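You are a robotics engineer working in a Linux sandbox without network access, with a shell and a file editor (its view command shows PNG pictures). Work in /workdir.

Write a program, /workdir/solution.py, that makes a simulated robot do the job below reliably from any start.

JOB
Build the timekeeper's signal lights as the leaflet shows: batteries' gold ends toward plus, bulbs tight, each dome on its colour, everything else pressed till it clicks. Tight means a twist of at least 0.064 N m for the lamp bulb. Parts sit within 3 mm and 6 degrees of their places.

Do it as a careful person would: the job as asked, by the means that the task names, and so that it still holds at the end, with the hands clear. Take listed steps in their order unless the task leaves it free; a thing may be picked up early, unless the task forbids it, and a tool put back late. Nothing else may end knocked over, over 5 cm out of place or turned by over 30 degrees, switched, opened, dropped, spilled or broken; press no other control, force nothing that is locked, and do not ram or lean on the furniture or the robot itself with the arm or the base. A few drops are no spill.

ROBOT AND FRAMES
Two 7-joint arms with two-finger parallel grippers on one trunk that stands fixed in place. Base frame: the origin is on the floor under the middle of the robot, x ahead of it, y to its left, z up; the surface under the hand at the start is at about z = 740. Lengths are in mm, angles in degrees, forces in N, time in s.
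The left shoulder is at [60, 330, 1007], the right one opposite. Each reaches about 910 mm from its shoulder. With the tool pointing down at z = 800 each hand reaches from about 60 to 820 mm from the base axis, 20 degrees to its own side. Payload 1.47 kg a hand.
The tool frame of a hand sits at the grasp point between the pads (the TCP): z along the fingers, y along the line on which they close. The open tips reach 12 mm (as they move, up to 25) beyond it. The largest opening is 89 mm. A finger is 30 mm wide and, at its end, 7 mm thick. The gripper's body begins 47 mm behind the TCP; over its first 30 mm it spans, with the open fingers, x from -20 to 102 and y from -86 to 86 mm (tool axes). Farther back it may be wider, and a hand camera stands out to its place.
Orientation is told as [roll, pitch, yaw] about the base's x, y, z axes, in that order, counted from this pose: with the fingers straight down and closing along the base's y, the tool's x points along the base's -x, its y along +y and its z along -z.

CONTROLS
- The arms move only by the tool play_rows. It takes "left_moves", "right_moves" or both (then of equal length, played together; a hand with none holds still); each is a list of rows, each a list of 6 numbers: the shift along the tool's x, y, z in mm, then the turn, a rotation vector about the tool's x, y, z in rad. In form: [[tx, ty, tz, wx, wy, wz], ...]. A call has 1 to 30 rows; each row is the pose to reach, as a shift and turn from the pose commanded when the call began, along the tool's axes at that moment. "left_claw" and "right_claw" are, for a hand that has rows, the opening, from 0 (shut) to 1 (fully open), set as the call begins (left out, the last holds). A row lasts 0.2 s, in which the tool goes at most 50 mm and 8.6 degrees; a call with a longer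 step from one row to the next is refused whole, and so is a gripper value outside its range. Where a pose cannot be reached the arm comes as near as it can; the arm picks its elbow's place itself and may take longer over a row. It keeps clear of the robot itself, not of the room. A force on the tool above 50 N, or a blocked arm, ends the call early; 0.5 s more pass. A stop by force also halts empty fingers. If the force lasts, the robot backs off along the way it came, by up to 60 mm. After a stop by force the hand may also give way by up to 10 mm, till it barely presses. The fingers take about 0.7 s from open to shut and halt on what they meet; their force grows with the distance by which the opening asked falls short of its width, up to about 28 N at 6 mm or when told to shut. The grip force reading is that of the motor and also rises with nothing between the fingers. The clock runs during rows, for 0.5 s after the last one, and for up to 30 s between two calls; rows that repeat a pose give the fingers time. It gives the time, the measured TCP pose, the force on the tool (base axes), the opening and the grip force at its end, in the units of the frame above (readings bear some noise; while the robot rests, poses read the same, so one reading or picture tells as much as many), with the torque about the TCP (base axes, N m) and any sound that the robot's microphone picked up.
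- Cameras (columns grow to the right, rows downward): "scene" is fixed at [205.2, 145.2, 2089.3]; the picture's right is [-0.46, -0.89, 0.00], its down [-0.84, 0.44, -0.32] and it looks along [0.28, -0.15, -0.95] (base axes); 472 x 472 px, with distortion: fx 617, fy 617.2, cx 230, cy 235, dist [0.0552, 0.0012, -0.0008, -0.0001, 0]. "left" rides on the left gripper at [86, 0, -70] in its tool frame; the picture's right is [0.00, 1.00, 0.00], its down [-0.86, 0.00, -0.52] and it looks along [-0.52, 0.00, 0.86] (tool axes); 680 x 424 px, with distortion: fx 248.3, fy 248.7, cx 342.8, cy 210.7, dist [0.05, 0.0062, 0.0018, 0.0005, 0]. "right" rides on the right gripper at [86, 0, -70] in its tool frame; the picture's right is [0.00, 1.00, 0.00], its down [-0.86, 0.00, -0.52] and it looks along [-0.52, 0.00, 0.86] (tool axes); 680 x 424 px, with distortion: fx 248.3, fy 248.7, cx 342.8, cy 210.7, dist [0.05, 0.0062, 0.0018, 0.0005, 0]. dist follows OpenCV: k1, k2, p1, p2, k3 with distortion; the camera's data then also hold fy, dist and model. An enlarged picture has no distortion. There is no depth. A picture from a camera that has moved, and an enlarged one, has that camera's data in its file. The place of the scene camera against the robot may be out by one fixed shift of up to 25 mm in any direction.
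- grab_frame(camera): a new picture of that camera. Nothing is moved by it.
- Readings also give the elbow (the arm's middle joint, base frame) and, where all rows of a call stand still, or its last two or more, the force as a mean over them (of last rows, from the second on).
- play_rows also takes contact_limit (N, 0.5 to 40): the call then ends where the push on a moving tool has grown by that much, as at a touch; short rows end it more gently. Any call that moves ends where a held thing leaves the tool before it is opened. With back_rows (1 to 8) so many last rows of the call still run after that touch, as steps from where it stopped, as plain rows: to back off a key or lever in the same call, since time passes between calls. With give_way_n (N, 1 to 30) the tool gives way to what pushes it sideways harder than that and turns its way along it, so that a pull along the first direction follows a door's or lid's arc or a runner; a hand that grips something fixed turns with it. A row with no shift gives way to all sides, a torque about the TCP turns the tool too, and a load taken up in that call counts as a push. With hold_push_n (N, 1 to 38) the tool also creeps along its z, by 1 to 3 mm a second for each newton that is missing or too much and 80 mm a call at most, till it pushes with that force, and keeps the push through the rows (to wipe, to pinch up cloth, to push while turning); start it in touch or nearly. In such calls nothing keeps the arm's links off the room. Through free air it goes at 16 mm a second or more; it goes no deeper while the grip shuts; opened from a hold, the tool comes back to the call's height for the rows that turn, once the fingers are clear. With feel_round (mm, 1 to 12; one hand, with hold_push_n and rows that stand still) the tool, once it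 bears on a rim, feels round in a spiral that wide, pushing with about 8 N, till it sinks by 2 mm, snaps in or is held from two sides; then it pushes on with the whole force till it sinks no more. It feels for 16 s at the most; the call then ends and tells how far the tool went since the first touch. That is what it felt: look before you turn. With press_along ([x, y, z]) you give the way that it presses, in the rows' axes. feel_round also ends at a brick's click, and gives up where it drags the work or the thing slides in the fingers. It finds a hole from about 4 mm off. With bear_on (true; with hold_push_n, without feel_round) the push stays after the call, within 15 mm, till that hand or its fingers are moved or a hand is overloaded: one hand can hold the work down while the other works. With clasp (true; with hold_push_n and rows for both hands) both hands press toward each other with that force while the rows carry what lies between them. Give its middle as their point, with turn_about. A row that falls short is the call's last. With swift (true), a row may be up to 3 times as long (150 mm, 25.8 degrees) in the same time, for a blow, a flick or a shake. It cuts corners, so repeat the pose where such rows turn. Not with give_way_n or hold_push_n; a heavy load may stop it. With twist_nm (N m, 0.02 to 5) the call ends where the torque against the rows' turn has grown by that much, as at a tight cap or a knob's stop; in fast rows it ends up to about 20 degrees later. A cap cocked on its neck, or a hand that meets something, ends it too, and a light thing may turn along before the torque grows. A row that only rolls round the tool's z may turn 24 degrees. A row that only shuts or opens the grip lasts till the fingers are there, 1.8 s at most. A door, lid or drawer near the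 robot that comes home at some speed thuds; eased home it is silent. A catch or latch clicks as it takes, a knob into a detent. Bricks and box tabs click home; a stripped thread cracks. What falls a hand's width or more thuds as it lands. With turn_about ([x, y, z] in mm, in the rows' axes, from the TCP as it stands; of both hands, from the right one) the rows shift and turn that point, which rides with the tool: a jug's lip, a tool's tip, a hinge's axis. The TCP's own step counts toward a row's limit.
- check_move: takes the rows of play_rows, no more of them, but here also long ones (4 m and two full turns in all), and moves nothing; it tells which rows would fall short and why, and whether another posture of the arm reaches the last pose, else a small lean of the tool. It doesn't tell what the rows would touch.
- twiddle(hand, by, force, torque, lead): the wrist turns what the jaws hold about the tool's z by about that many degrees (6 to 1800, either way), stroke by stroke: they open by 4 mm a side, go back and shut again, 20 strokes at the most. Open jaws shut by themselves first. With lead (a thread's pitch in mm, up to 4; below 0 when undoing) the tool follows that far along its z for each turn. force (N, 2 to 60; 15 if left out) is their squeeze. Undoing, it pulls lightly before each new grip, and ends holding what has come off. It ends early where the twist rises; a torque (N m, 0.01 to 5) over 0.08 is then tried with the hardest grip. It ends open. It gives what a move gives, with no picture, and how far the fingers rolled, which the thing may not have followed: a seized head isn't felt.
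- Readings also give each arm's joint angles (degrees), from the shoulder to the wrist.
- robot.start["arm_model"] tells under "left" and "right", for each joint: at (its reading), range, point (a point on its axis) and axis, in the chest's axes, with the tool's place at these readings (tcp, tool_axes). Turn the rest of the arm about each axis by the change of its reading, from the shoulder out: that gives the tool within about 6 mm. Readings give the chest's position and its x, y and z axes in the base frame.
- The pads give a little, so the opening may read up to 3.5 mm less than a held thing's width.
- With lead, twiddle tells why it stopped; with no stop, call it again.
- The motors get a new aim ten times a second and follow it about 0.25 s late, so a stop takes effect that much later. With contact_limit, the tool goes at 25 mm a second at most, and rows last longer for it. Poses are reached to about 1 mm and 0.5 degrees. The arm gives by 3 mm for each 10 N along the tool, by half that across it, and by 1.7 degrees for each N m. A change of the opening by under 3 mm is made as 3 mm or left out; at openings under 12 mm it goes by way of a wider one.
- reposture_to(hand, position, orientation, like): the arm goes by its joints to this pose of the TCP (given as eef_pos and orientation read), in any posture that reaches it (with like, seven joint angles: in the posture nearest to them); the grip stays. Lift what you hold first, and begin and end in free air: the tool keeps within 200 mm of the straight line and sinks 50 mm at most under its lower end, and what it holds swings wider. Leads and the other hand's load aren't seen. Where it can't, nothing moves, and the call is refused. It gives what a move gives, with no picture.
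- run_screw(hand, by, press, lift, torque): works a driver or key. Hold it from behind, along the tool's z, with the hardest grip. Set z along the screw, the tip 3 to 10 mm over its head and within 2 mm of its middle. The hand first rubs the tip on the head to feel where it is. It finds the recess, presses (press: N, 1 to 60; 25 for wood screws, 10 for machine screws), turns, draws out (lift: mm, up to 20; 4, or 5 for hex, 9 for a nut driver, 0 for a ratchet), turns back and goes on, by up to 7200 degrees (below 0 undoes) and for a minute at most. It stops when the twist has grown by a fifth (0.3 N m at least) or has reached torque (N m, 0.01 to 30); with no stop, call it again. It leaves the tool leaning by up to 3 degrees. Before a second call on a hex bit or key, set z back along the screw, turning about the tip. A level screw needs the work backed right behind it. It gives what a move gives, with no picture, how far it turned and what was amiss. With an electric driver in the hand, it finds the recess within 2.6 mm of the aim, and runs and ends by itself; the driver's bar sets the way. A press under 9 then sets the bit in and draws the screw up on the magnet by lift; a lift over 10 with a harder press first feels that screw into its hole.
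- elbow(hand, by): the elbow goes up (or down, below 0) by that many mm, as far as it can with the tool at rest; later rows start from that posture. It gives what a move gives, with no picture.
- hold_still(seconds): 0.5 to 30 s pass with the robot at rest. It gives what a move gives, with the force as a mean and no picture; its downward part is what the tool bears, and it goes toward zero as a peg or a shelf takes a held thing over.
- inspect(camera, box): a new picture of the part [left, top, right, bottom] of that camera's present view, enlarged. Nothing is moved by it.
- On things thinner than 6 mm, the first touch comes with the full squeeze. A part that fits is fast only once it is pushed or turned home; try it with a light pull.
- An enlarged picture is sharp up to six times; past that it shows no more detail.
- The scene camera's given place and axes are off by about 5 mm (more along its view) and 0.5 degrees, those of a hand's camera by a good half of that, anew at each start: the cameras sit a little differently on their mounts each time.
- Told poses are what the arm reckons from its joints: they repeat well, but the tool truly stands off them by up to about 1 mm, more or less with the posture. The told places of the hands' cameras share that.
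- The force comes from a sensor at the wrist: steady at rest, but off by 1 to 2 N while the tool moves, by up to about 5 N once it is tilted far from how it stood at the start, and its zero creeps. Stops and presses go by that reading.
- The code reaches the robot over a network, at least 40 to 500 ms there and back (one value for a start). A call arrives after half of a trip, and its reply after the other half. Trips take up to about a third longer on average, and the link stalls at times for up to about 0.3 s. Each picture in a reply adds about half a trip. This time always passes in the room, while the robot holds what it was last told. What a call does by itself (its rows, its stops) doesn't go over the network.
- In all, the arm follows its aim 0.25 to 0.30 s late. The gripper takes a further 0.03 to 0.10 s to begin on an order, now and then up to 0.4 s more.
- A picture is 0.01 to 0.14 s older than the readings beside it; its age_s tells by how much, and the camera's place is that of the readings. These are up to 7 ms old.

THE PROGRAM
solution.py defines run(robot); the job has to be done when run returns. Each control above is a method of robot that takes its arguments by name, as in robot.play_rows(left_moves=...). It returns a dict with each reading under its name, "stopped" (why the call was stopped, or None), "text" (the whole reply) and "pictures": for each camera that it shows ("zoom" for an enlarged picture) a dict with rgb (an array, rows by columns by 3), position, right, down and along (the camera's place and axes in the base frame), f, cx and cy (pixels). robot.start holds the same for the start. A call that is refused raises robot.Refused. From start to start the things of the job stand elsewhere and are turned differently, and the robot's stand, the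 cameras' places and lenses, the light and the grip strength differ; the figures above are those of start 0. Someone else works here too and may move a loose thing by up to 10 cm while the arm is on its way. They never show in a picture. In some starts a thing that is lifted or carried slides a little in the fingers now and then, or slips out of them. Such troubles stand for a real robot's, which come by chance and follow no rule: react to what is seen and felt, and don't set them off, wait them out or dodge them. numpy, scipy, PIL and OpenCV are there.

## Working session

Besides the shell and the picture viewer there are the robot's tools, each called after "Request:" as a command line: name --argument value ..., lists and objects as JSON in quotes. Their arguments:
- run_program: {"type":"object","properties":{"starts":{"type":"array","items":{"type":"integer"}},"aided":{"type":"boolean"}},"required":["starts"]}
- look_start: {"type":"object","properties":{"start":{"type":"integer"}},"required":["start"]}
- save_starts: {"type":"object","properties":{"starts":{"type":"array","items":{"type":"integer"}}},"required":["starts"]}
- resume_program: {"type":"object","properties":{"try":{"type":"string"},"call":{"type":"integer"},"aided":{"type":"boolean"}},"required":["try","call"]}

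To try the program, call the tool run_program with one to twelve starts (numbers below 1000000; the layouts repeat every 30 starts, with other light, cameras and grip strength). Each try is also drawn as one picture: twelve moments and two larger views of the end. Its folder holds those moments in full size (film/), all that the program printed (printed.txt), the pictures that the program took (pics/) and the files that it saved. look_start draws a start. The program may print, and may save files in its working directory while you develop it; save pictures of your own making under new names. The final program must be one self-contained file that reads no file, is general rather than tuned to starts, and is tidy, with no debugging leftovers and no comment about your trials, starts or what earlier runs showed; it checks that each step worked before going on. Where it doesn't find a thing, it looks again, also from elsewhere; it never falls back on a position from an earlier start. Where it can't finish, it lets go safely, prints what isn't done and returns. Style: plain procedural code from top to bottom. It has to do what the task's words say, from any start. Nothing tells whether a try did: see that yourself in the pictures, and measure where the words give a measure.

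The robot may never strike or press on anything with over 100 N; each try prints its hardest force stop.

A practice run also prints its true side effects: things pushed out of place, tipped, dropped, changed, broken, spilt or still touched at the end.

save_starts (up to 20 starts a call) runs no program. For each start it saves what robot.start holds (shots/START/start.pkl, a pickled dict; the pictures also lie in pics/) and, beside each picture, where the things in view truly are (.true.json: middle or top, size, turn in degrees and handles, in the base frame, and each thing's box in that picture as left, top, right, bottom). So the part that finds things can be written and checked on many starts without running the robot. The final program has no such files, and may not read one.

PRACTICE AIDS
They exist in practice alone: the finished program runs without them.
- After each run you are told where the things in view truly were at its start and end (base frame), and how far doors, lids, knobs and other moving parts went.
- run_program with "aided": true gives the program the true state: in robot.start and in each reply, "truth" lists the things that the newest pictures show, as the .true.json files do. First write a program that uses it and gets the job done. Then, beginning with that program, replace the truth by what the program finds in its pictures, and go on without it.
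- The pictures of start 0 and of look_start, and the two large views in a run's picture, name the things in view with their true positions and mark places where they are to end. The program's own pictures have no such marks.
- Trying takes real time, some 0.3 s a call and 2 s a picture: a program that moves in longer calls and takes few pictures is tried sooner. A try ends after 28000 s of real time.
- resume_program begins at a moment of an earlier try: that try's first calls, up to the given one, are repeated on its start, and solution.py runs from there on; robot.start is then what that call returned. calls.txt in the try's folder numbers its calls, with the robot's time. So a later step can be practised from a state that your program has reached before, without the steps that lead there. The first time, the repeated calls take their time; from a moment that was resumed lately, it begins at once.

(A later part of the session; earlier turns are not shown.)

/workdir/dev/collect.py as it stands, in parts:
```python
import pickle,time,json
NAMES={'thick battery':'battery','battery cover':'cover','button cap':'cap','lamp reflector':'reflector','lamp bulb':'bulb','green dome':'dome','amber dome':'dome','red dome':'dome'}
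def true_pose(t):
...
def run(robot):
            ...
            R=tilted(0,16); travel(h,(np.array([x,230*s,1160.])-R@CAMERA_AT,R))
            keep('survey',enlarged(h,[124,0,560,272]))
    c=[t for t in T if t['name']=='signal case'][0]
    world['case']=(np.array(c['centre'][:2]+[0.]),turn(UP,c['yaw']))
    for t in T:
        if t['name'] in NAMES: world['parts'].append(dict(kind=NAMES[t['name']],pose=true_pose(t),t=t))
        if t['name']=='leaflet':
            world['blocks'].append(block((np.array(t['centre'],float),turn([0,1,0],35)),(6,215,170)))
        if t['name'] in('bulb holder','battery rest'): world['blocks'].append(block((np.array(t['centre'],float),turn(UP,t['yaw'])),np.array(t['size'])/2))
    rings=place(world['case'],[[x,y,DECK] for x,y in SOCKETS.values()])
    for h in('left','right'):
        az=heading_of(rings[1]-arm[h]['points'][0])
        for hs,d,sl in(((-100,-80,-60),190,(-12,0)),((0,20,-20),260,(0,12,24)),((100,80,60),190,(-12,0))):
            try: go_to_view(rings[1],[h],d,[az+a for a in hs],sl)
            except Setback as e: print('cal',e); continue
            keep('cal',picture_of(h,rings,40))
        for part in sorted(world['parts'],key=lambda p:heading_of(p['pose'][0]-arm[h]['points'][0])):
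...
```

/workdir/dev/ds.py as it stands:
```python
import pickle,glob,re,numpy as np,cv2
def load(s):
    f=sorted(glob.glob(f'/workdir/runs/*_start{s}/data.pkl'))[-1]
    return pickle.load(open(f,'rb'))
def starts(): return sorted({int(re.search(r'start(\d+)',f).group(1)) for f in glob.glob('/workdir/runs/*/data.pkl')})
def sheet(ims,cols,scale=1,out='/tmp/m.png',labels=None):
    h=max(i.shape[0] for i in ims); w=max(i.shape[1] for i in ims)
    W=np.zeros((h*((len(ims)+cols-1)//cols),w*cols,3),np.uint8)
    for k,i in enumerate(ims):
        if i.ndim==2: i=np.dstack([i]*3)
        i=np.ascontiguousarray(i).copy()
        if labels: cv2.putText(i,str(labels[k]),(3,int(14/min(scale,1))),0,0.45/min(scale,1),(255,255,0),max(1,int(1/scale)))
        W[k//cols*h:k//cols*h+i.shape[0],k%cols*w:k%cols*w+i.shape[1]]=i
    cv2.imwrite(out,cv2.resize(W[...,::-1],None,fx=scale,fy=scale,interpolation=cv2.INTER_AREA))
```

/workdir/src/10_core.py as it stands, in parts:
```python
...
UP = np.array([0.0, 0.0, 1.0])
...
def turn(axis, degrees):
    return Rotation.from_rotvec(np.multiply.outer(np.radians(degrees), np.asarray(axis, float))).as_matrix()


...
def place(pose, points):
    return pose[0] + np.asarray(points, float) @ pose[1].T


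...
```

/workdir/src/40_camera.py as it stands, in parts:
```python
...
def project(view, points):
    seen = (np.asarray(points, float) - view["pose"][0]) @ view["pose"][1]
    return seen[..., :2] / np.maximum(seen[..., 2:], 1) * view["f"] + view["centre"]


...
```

View /tmp/a.png

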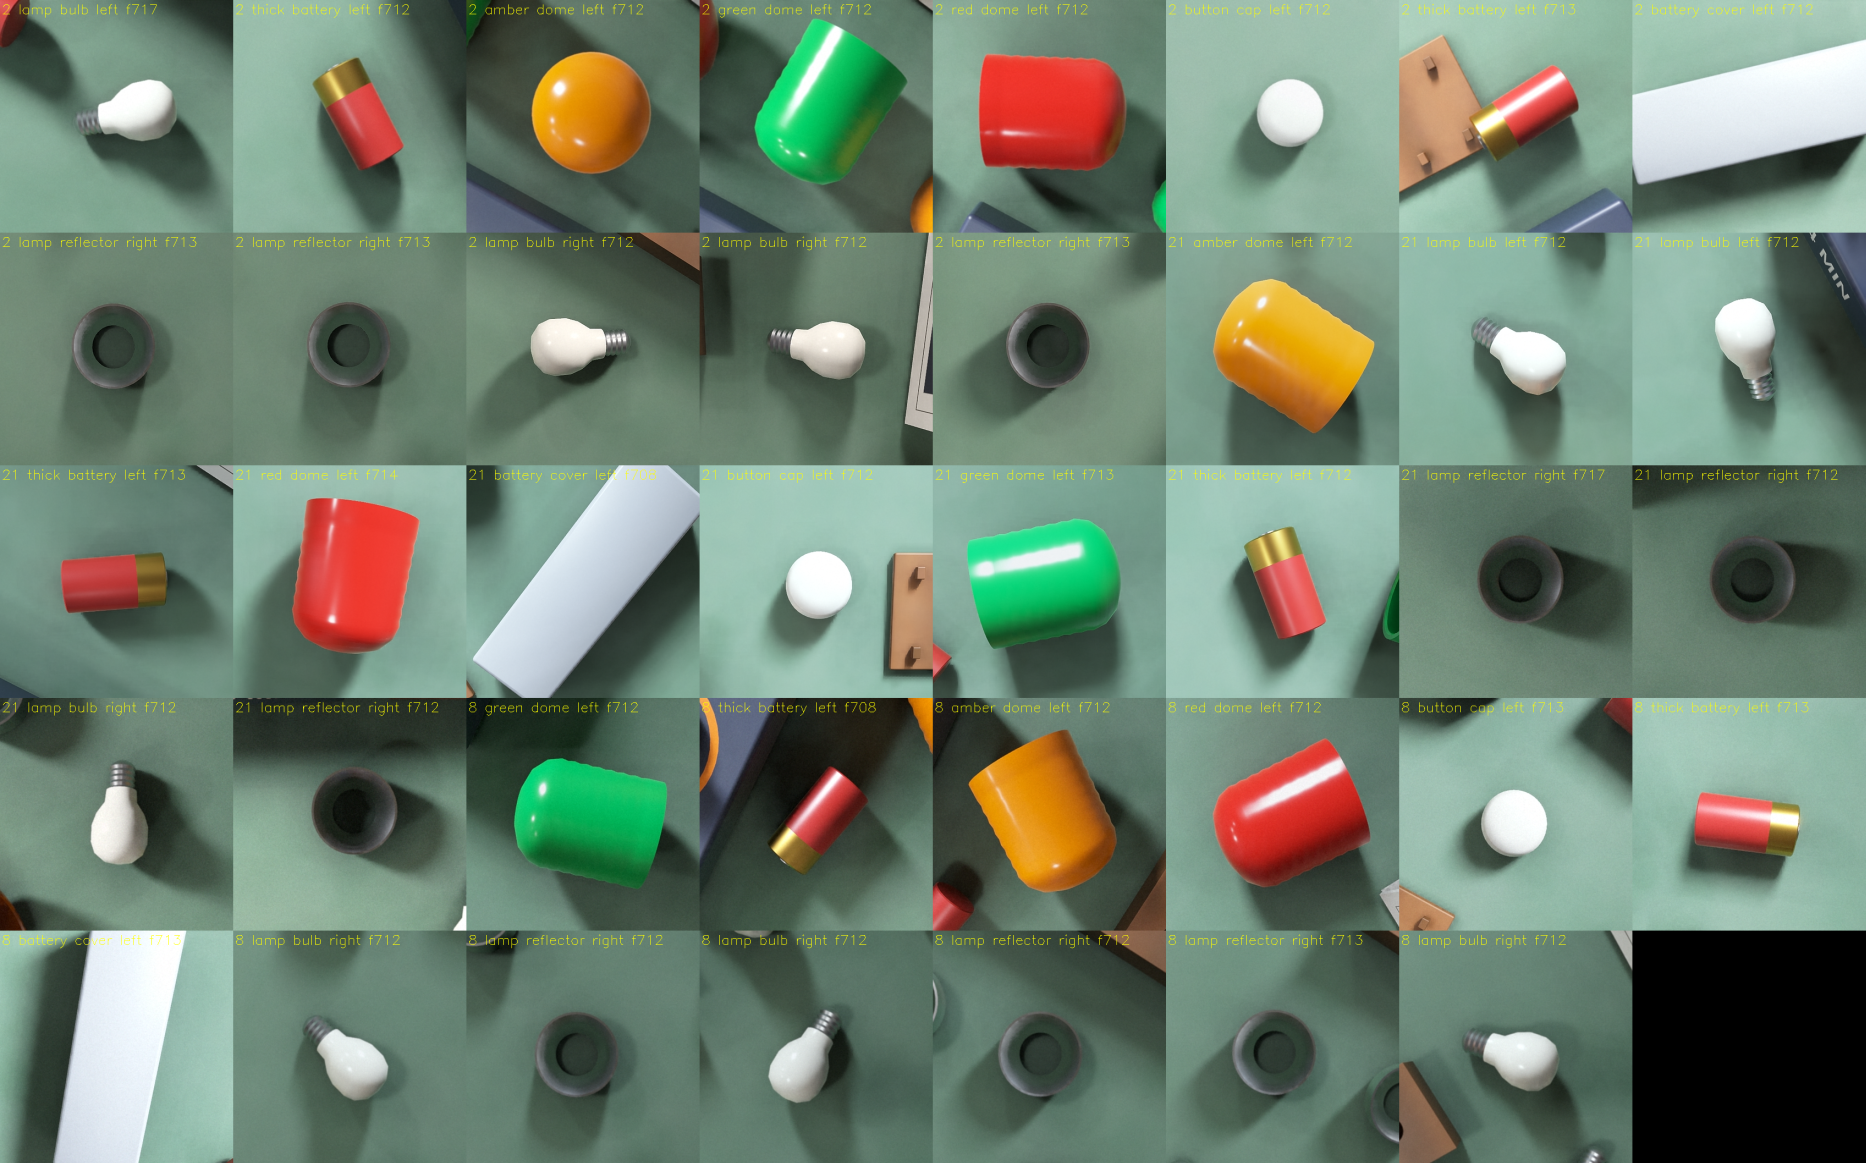

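View /tmp/b.png

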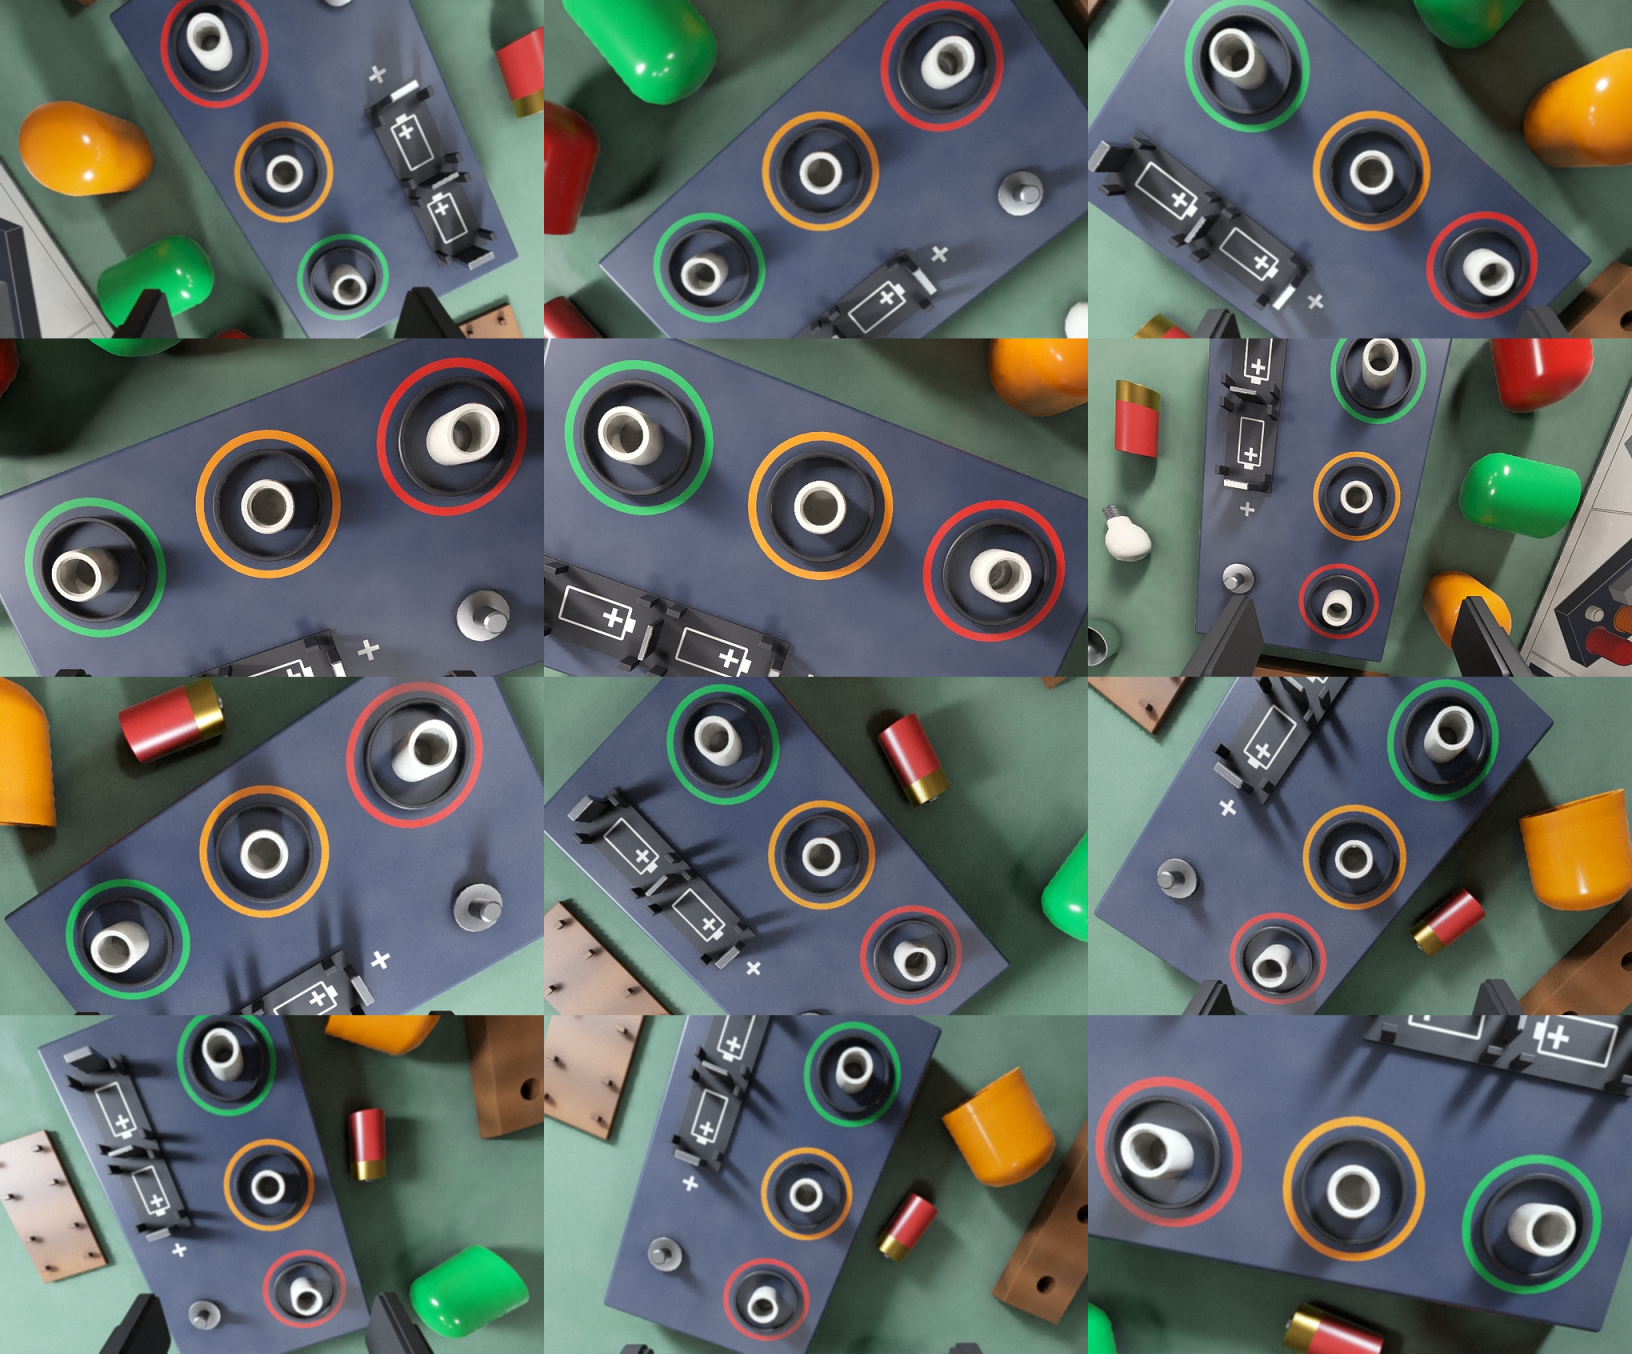

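```bash
cd /workdir/dev; cat > off0.py <<'EOF'
import glob,pickle,time,sys
sys.path.insert(0,'/workdir/dev')
for _f in sorted(glob.glob('/workdir/src/[1-9]*.py')): pass
_src=''.join(open(f).read() for f in sorted(glob.glob('/workdir/src/[1-9]*.py')))
open('/tmp/_sol.py','w').write(_src)
exec(compile(_src,'/tmp/_sol.py','exec'))
from ds import *
np.set_printoptions(precision=2,suppress=True,linewidth=190)
NAMES={'thick battery':'battery','battery cover':'cover','button cap':'cap','lamp reflector':'reflector','lamp bulb':'bulb','green dome':'dome','amber dome':'dome','red dome':'dome'}
def true_pose(t):
    k=NAMES[t['name']]; c=np.array(t['centre'],float); y=t['yaw']
    if k=='battery': R=turn(UP,y)@turn([0,1,0],90-t['tilt'])
    elif k in('bulb','dome') and t['tilt']>0: R=turn(UP,y)@turn([0,1,0],-t['tilt'])
    else: R=turn(UP,y)
    return c,R
def true_case(T):
    c=[t for t in T if t['name']=='signal case'][0]
    return (np.array(c['centre'][:2]+[0.]),turn(UP,c['yaw']))
EOF
cat > col.py <<'EOF'
exec(open('/workdir/dev/off0.py').read())
import matplotlib; matplotlib.use('Agg'); import matplotlib.pyplot as plt
S={}
rng=np.random.default_rng(0)
for s in starts():
    d=load(s); case=true_case(d['T'])
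    for x in d['data']:
        v=x['view']; im=cv2.GaussianBlur(v['rgb'].astype(np.float32),(0,0),1)
        if x['tag']!='survey': continue
        def add(n,P):
            px=np.round(project(v,P)).astype(int); ok=(px[:,0]>0)&(px[:,0]<679)&(px[:,1]>0)&(px[:,1]<370)
            S.setdefault(n,[]).append(im[px[ok,1],px[ok,0]])
        for t in d['T']:
            n=t['name']; c=np.array(t['centre'],float)
            if n in NAMES:
                k=NAMES[n]; pose=true_pose(t)
                if k=='battery': add('bat',place(pose,rng.uniform(-5,5,(6,3))+[0,0,-8])); add('gold',place(pose,rng.uniform(-5,5,(6,3))*[1,1,.2]+[0,0,17]))
                elif k=='dome': add(n,place(pose,rng.uniform(-15,15,(10,3))))
                elif k=='cover': add(k,place(pose,rng.uniform(-1,1,(10,3))*[50,10,10]))
                elif k=='cap': add('white',place(pose,rng.uniform(-6,6,(6,3))))
                elif k=='bulb': add('white',place(pose,rng.uniform(-5,5,(4,3))+[0,0,9]))
            if n in('bulb holder','battery rest'): add('wood',place((c,turn(UP,t['yaw'])),rng.uniform(-1,1,(10,3))*[15,40,1]))
        add('case',place(case,rng.uniform(-1,1,(10,3))*[110,5,0]+[0,-10,778]))
        P=rng.uniform(0,1,(60,3))*[450,900,0]+[300,-450,740]
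        ok=np.ones(len(P),bool)
        for t in d['T']:
            if 'size' in t: ok&=np.linalg.norm(P[:,:2]-t['centre'][:2],axis=1)>max(t['size'][:2])*0.62+45
        add('table',P[ok])
fig,ax=plt.subplots(1,2,figsize=(19,9))
cols={'bat':'crimson','gold':'olive','green dome':'lime','amber dome':'orange','red dome':'red','cover':'cyan','white':'black','wood':'brown','case':'blue','table':'green'}
for n,L in S.items():
    a=np.log(np.vstack(L)+12)
    ax[0].scatter(a[:,0]-a[:,1],a[:,2]-a[:,1],s=4,c=cols[n],label=n)
    ax[1].scatter(a[:,0]-a[:,1],a.mean(1),s=4,c=cols[n])
ax[0].legend(); [a.grid() for a in ax]; plt.tight_layout(); plt.savefig('/tmp/a.png',dpi=90)
EOF
python3 col.py
```

```text
Traceback (most recent call last):
  File "/workdir/dev/col.py", line 2, in <module>
    import matplotlib; matplotlib.use('Agg'); import matplotlib.pyplot as plt
    ^^^^^^^^^^^^^^^^^
ModuleNotFoundError: No module named 'matplotlib'
```

View /tmp/a.png

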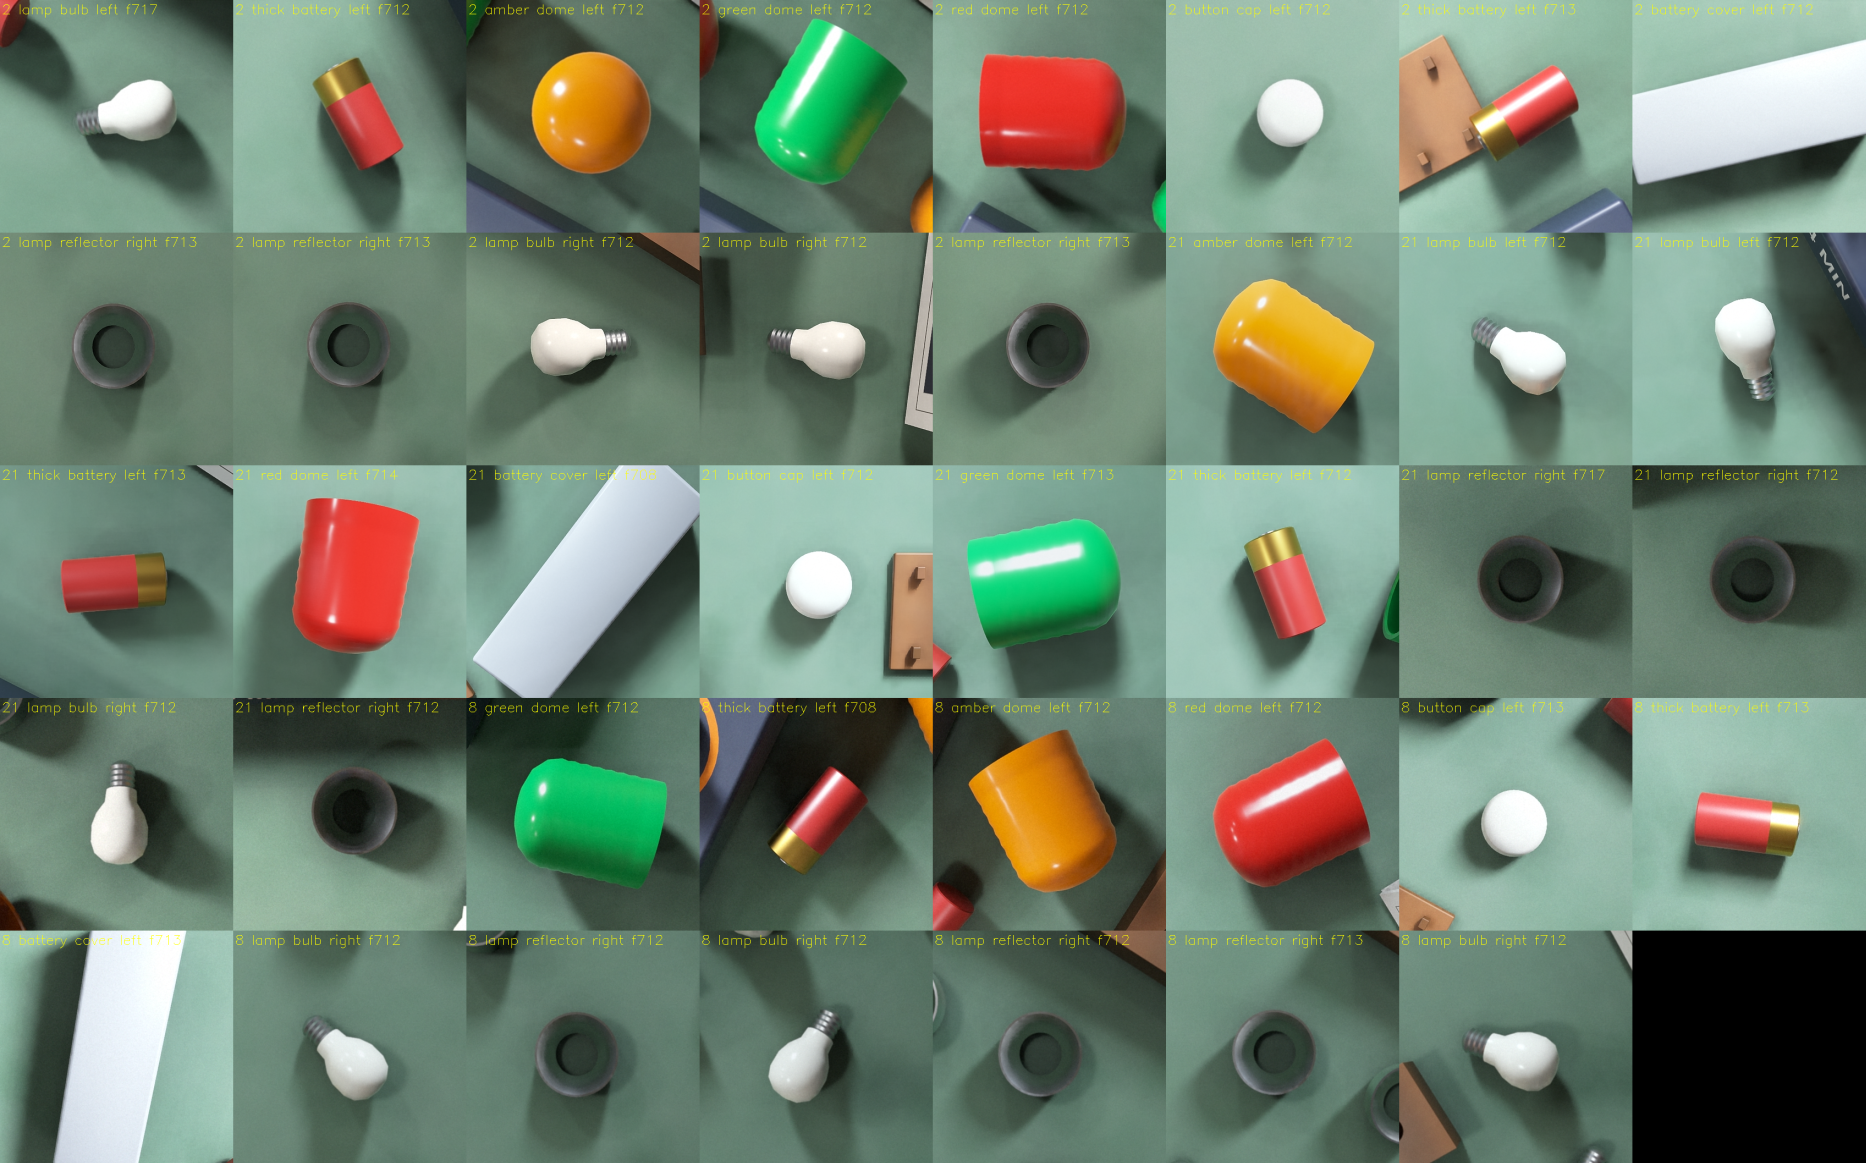

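```bash
cd /workdir/dev; python3 - <<'EOF'
s=open('col.py').read()
s=s.replace("import matplotlib; matplotlib.use('Agg'); import matplotlib.pyplot as plt\n","")
s=s[:s.index("fig,ax=")]+'''
cols={'bat':(200,0,120),'gold':(128,128,0),'green dome':(0,220,0),'amber dome':(255,160,0),'red dome':(255,0,0),'cover':(0,200,220),'white':(0,0,0),'wood':(140,80,40),'case':(0,0,255),'table':(0,110,60)}
W=np.full((900,1800,3),255,np.uint8)
X=lambda x:int(450+x*200); Y=lambda y:int(250-y*230); Z=lambda z:int(880-(z-3)*320)
for g in np.arange(-2,2.01,.5):
    for o in(0,900): cv2.line(W,(X(g)+o,0),(X(g)+o,900),(220,220,220)); cv2.putText(W,'%.1f'%g,(X(g)+o,895),0,.4,(0,0,0))
    cv2.line(W,(0,Y(g)),(900,Y(g)),(220,220,220)); cv2.putText(W,'%.1f'%g,(0,Y(g)),0,.4,(0,0,0))
for g in np.arange(3,5.6,.5): cv2.line(W,(900,Z(g)),(1800,Z(g)),(220,220,220)); cv2.putText(W,'%.1f'%g,(900,Z(g)),0,.4,(0,0,0))
for n,L in S.items():
    a=np.log(np.vstack(L)+12)
    for r,g,b in a:
        cv2.circle(W,(X(r-g),Y(b-g)),1,cols[n],-1); cv2.circle(W,(900+X(r-g),Z((r+g+b)/3)),1,cols[n],-1)
    print(n,np.percentile(a[:,0]-a[:,1],[2,50,98]),np.percentile(a[:,2]-a[:,1],[2,50,98]),np.percentile(a.mean(1),[2,50,98]))
cv2.imwrite('/tmp/a.png',W[...,::-1])
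'''
open('col.py','w').write(s)
EOF
python3 col.py
```

```text
bat [0.17 0.88 1.11] [-0.12 -0.02  0.05] [4.06 4.82 5.46]
gold [-0.01  0.2   0.98] [-0.85 -0.66  0.02] [4.08 4.74 5.53]
cover [-0.08 -0.03  0.  ] [-0.01  0.02  0.07] [5.14 5.46 5.59]
white [-0.06 -0.    0.05] [-0.07 -0.02  0.02] [5.11 5.5  5.59]
green dome [-2.78 -1.78 -0.31] [-0.76 -0.62 -0.15] [3.93 4.38 5.33]
amber dome [0.17 0.47 0.66] [-2.66 -1.68 -0.24] [4.07 4.42 5.32]
red dome [0.3  1.32 1.52] [-0.23 -0.15 -0.01] [4.01 4.54 5.36]
wood [0.19 0.29 0.39] [-0.39 -0.27 -0.15] [3.93 4.82 5.19]
case [-0.16 -0.09 -0.01] [0.07 0.21 0.3 ] [4.37 4.76 5.19]
table [-0.28 -0.2  -0.13] [-0.17 -0.12 -0.05] [4.5  5.02 5.41]
```

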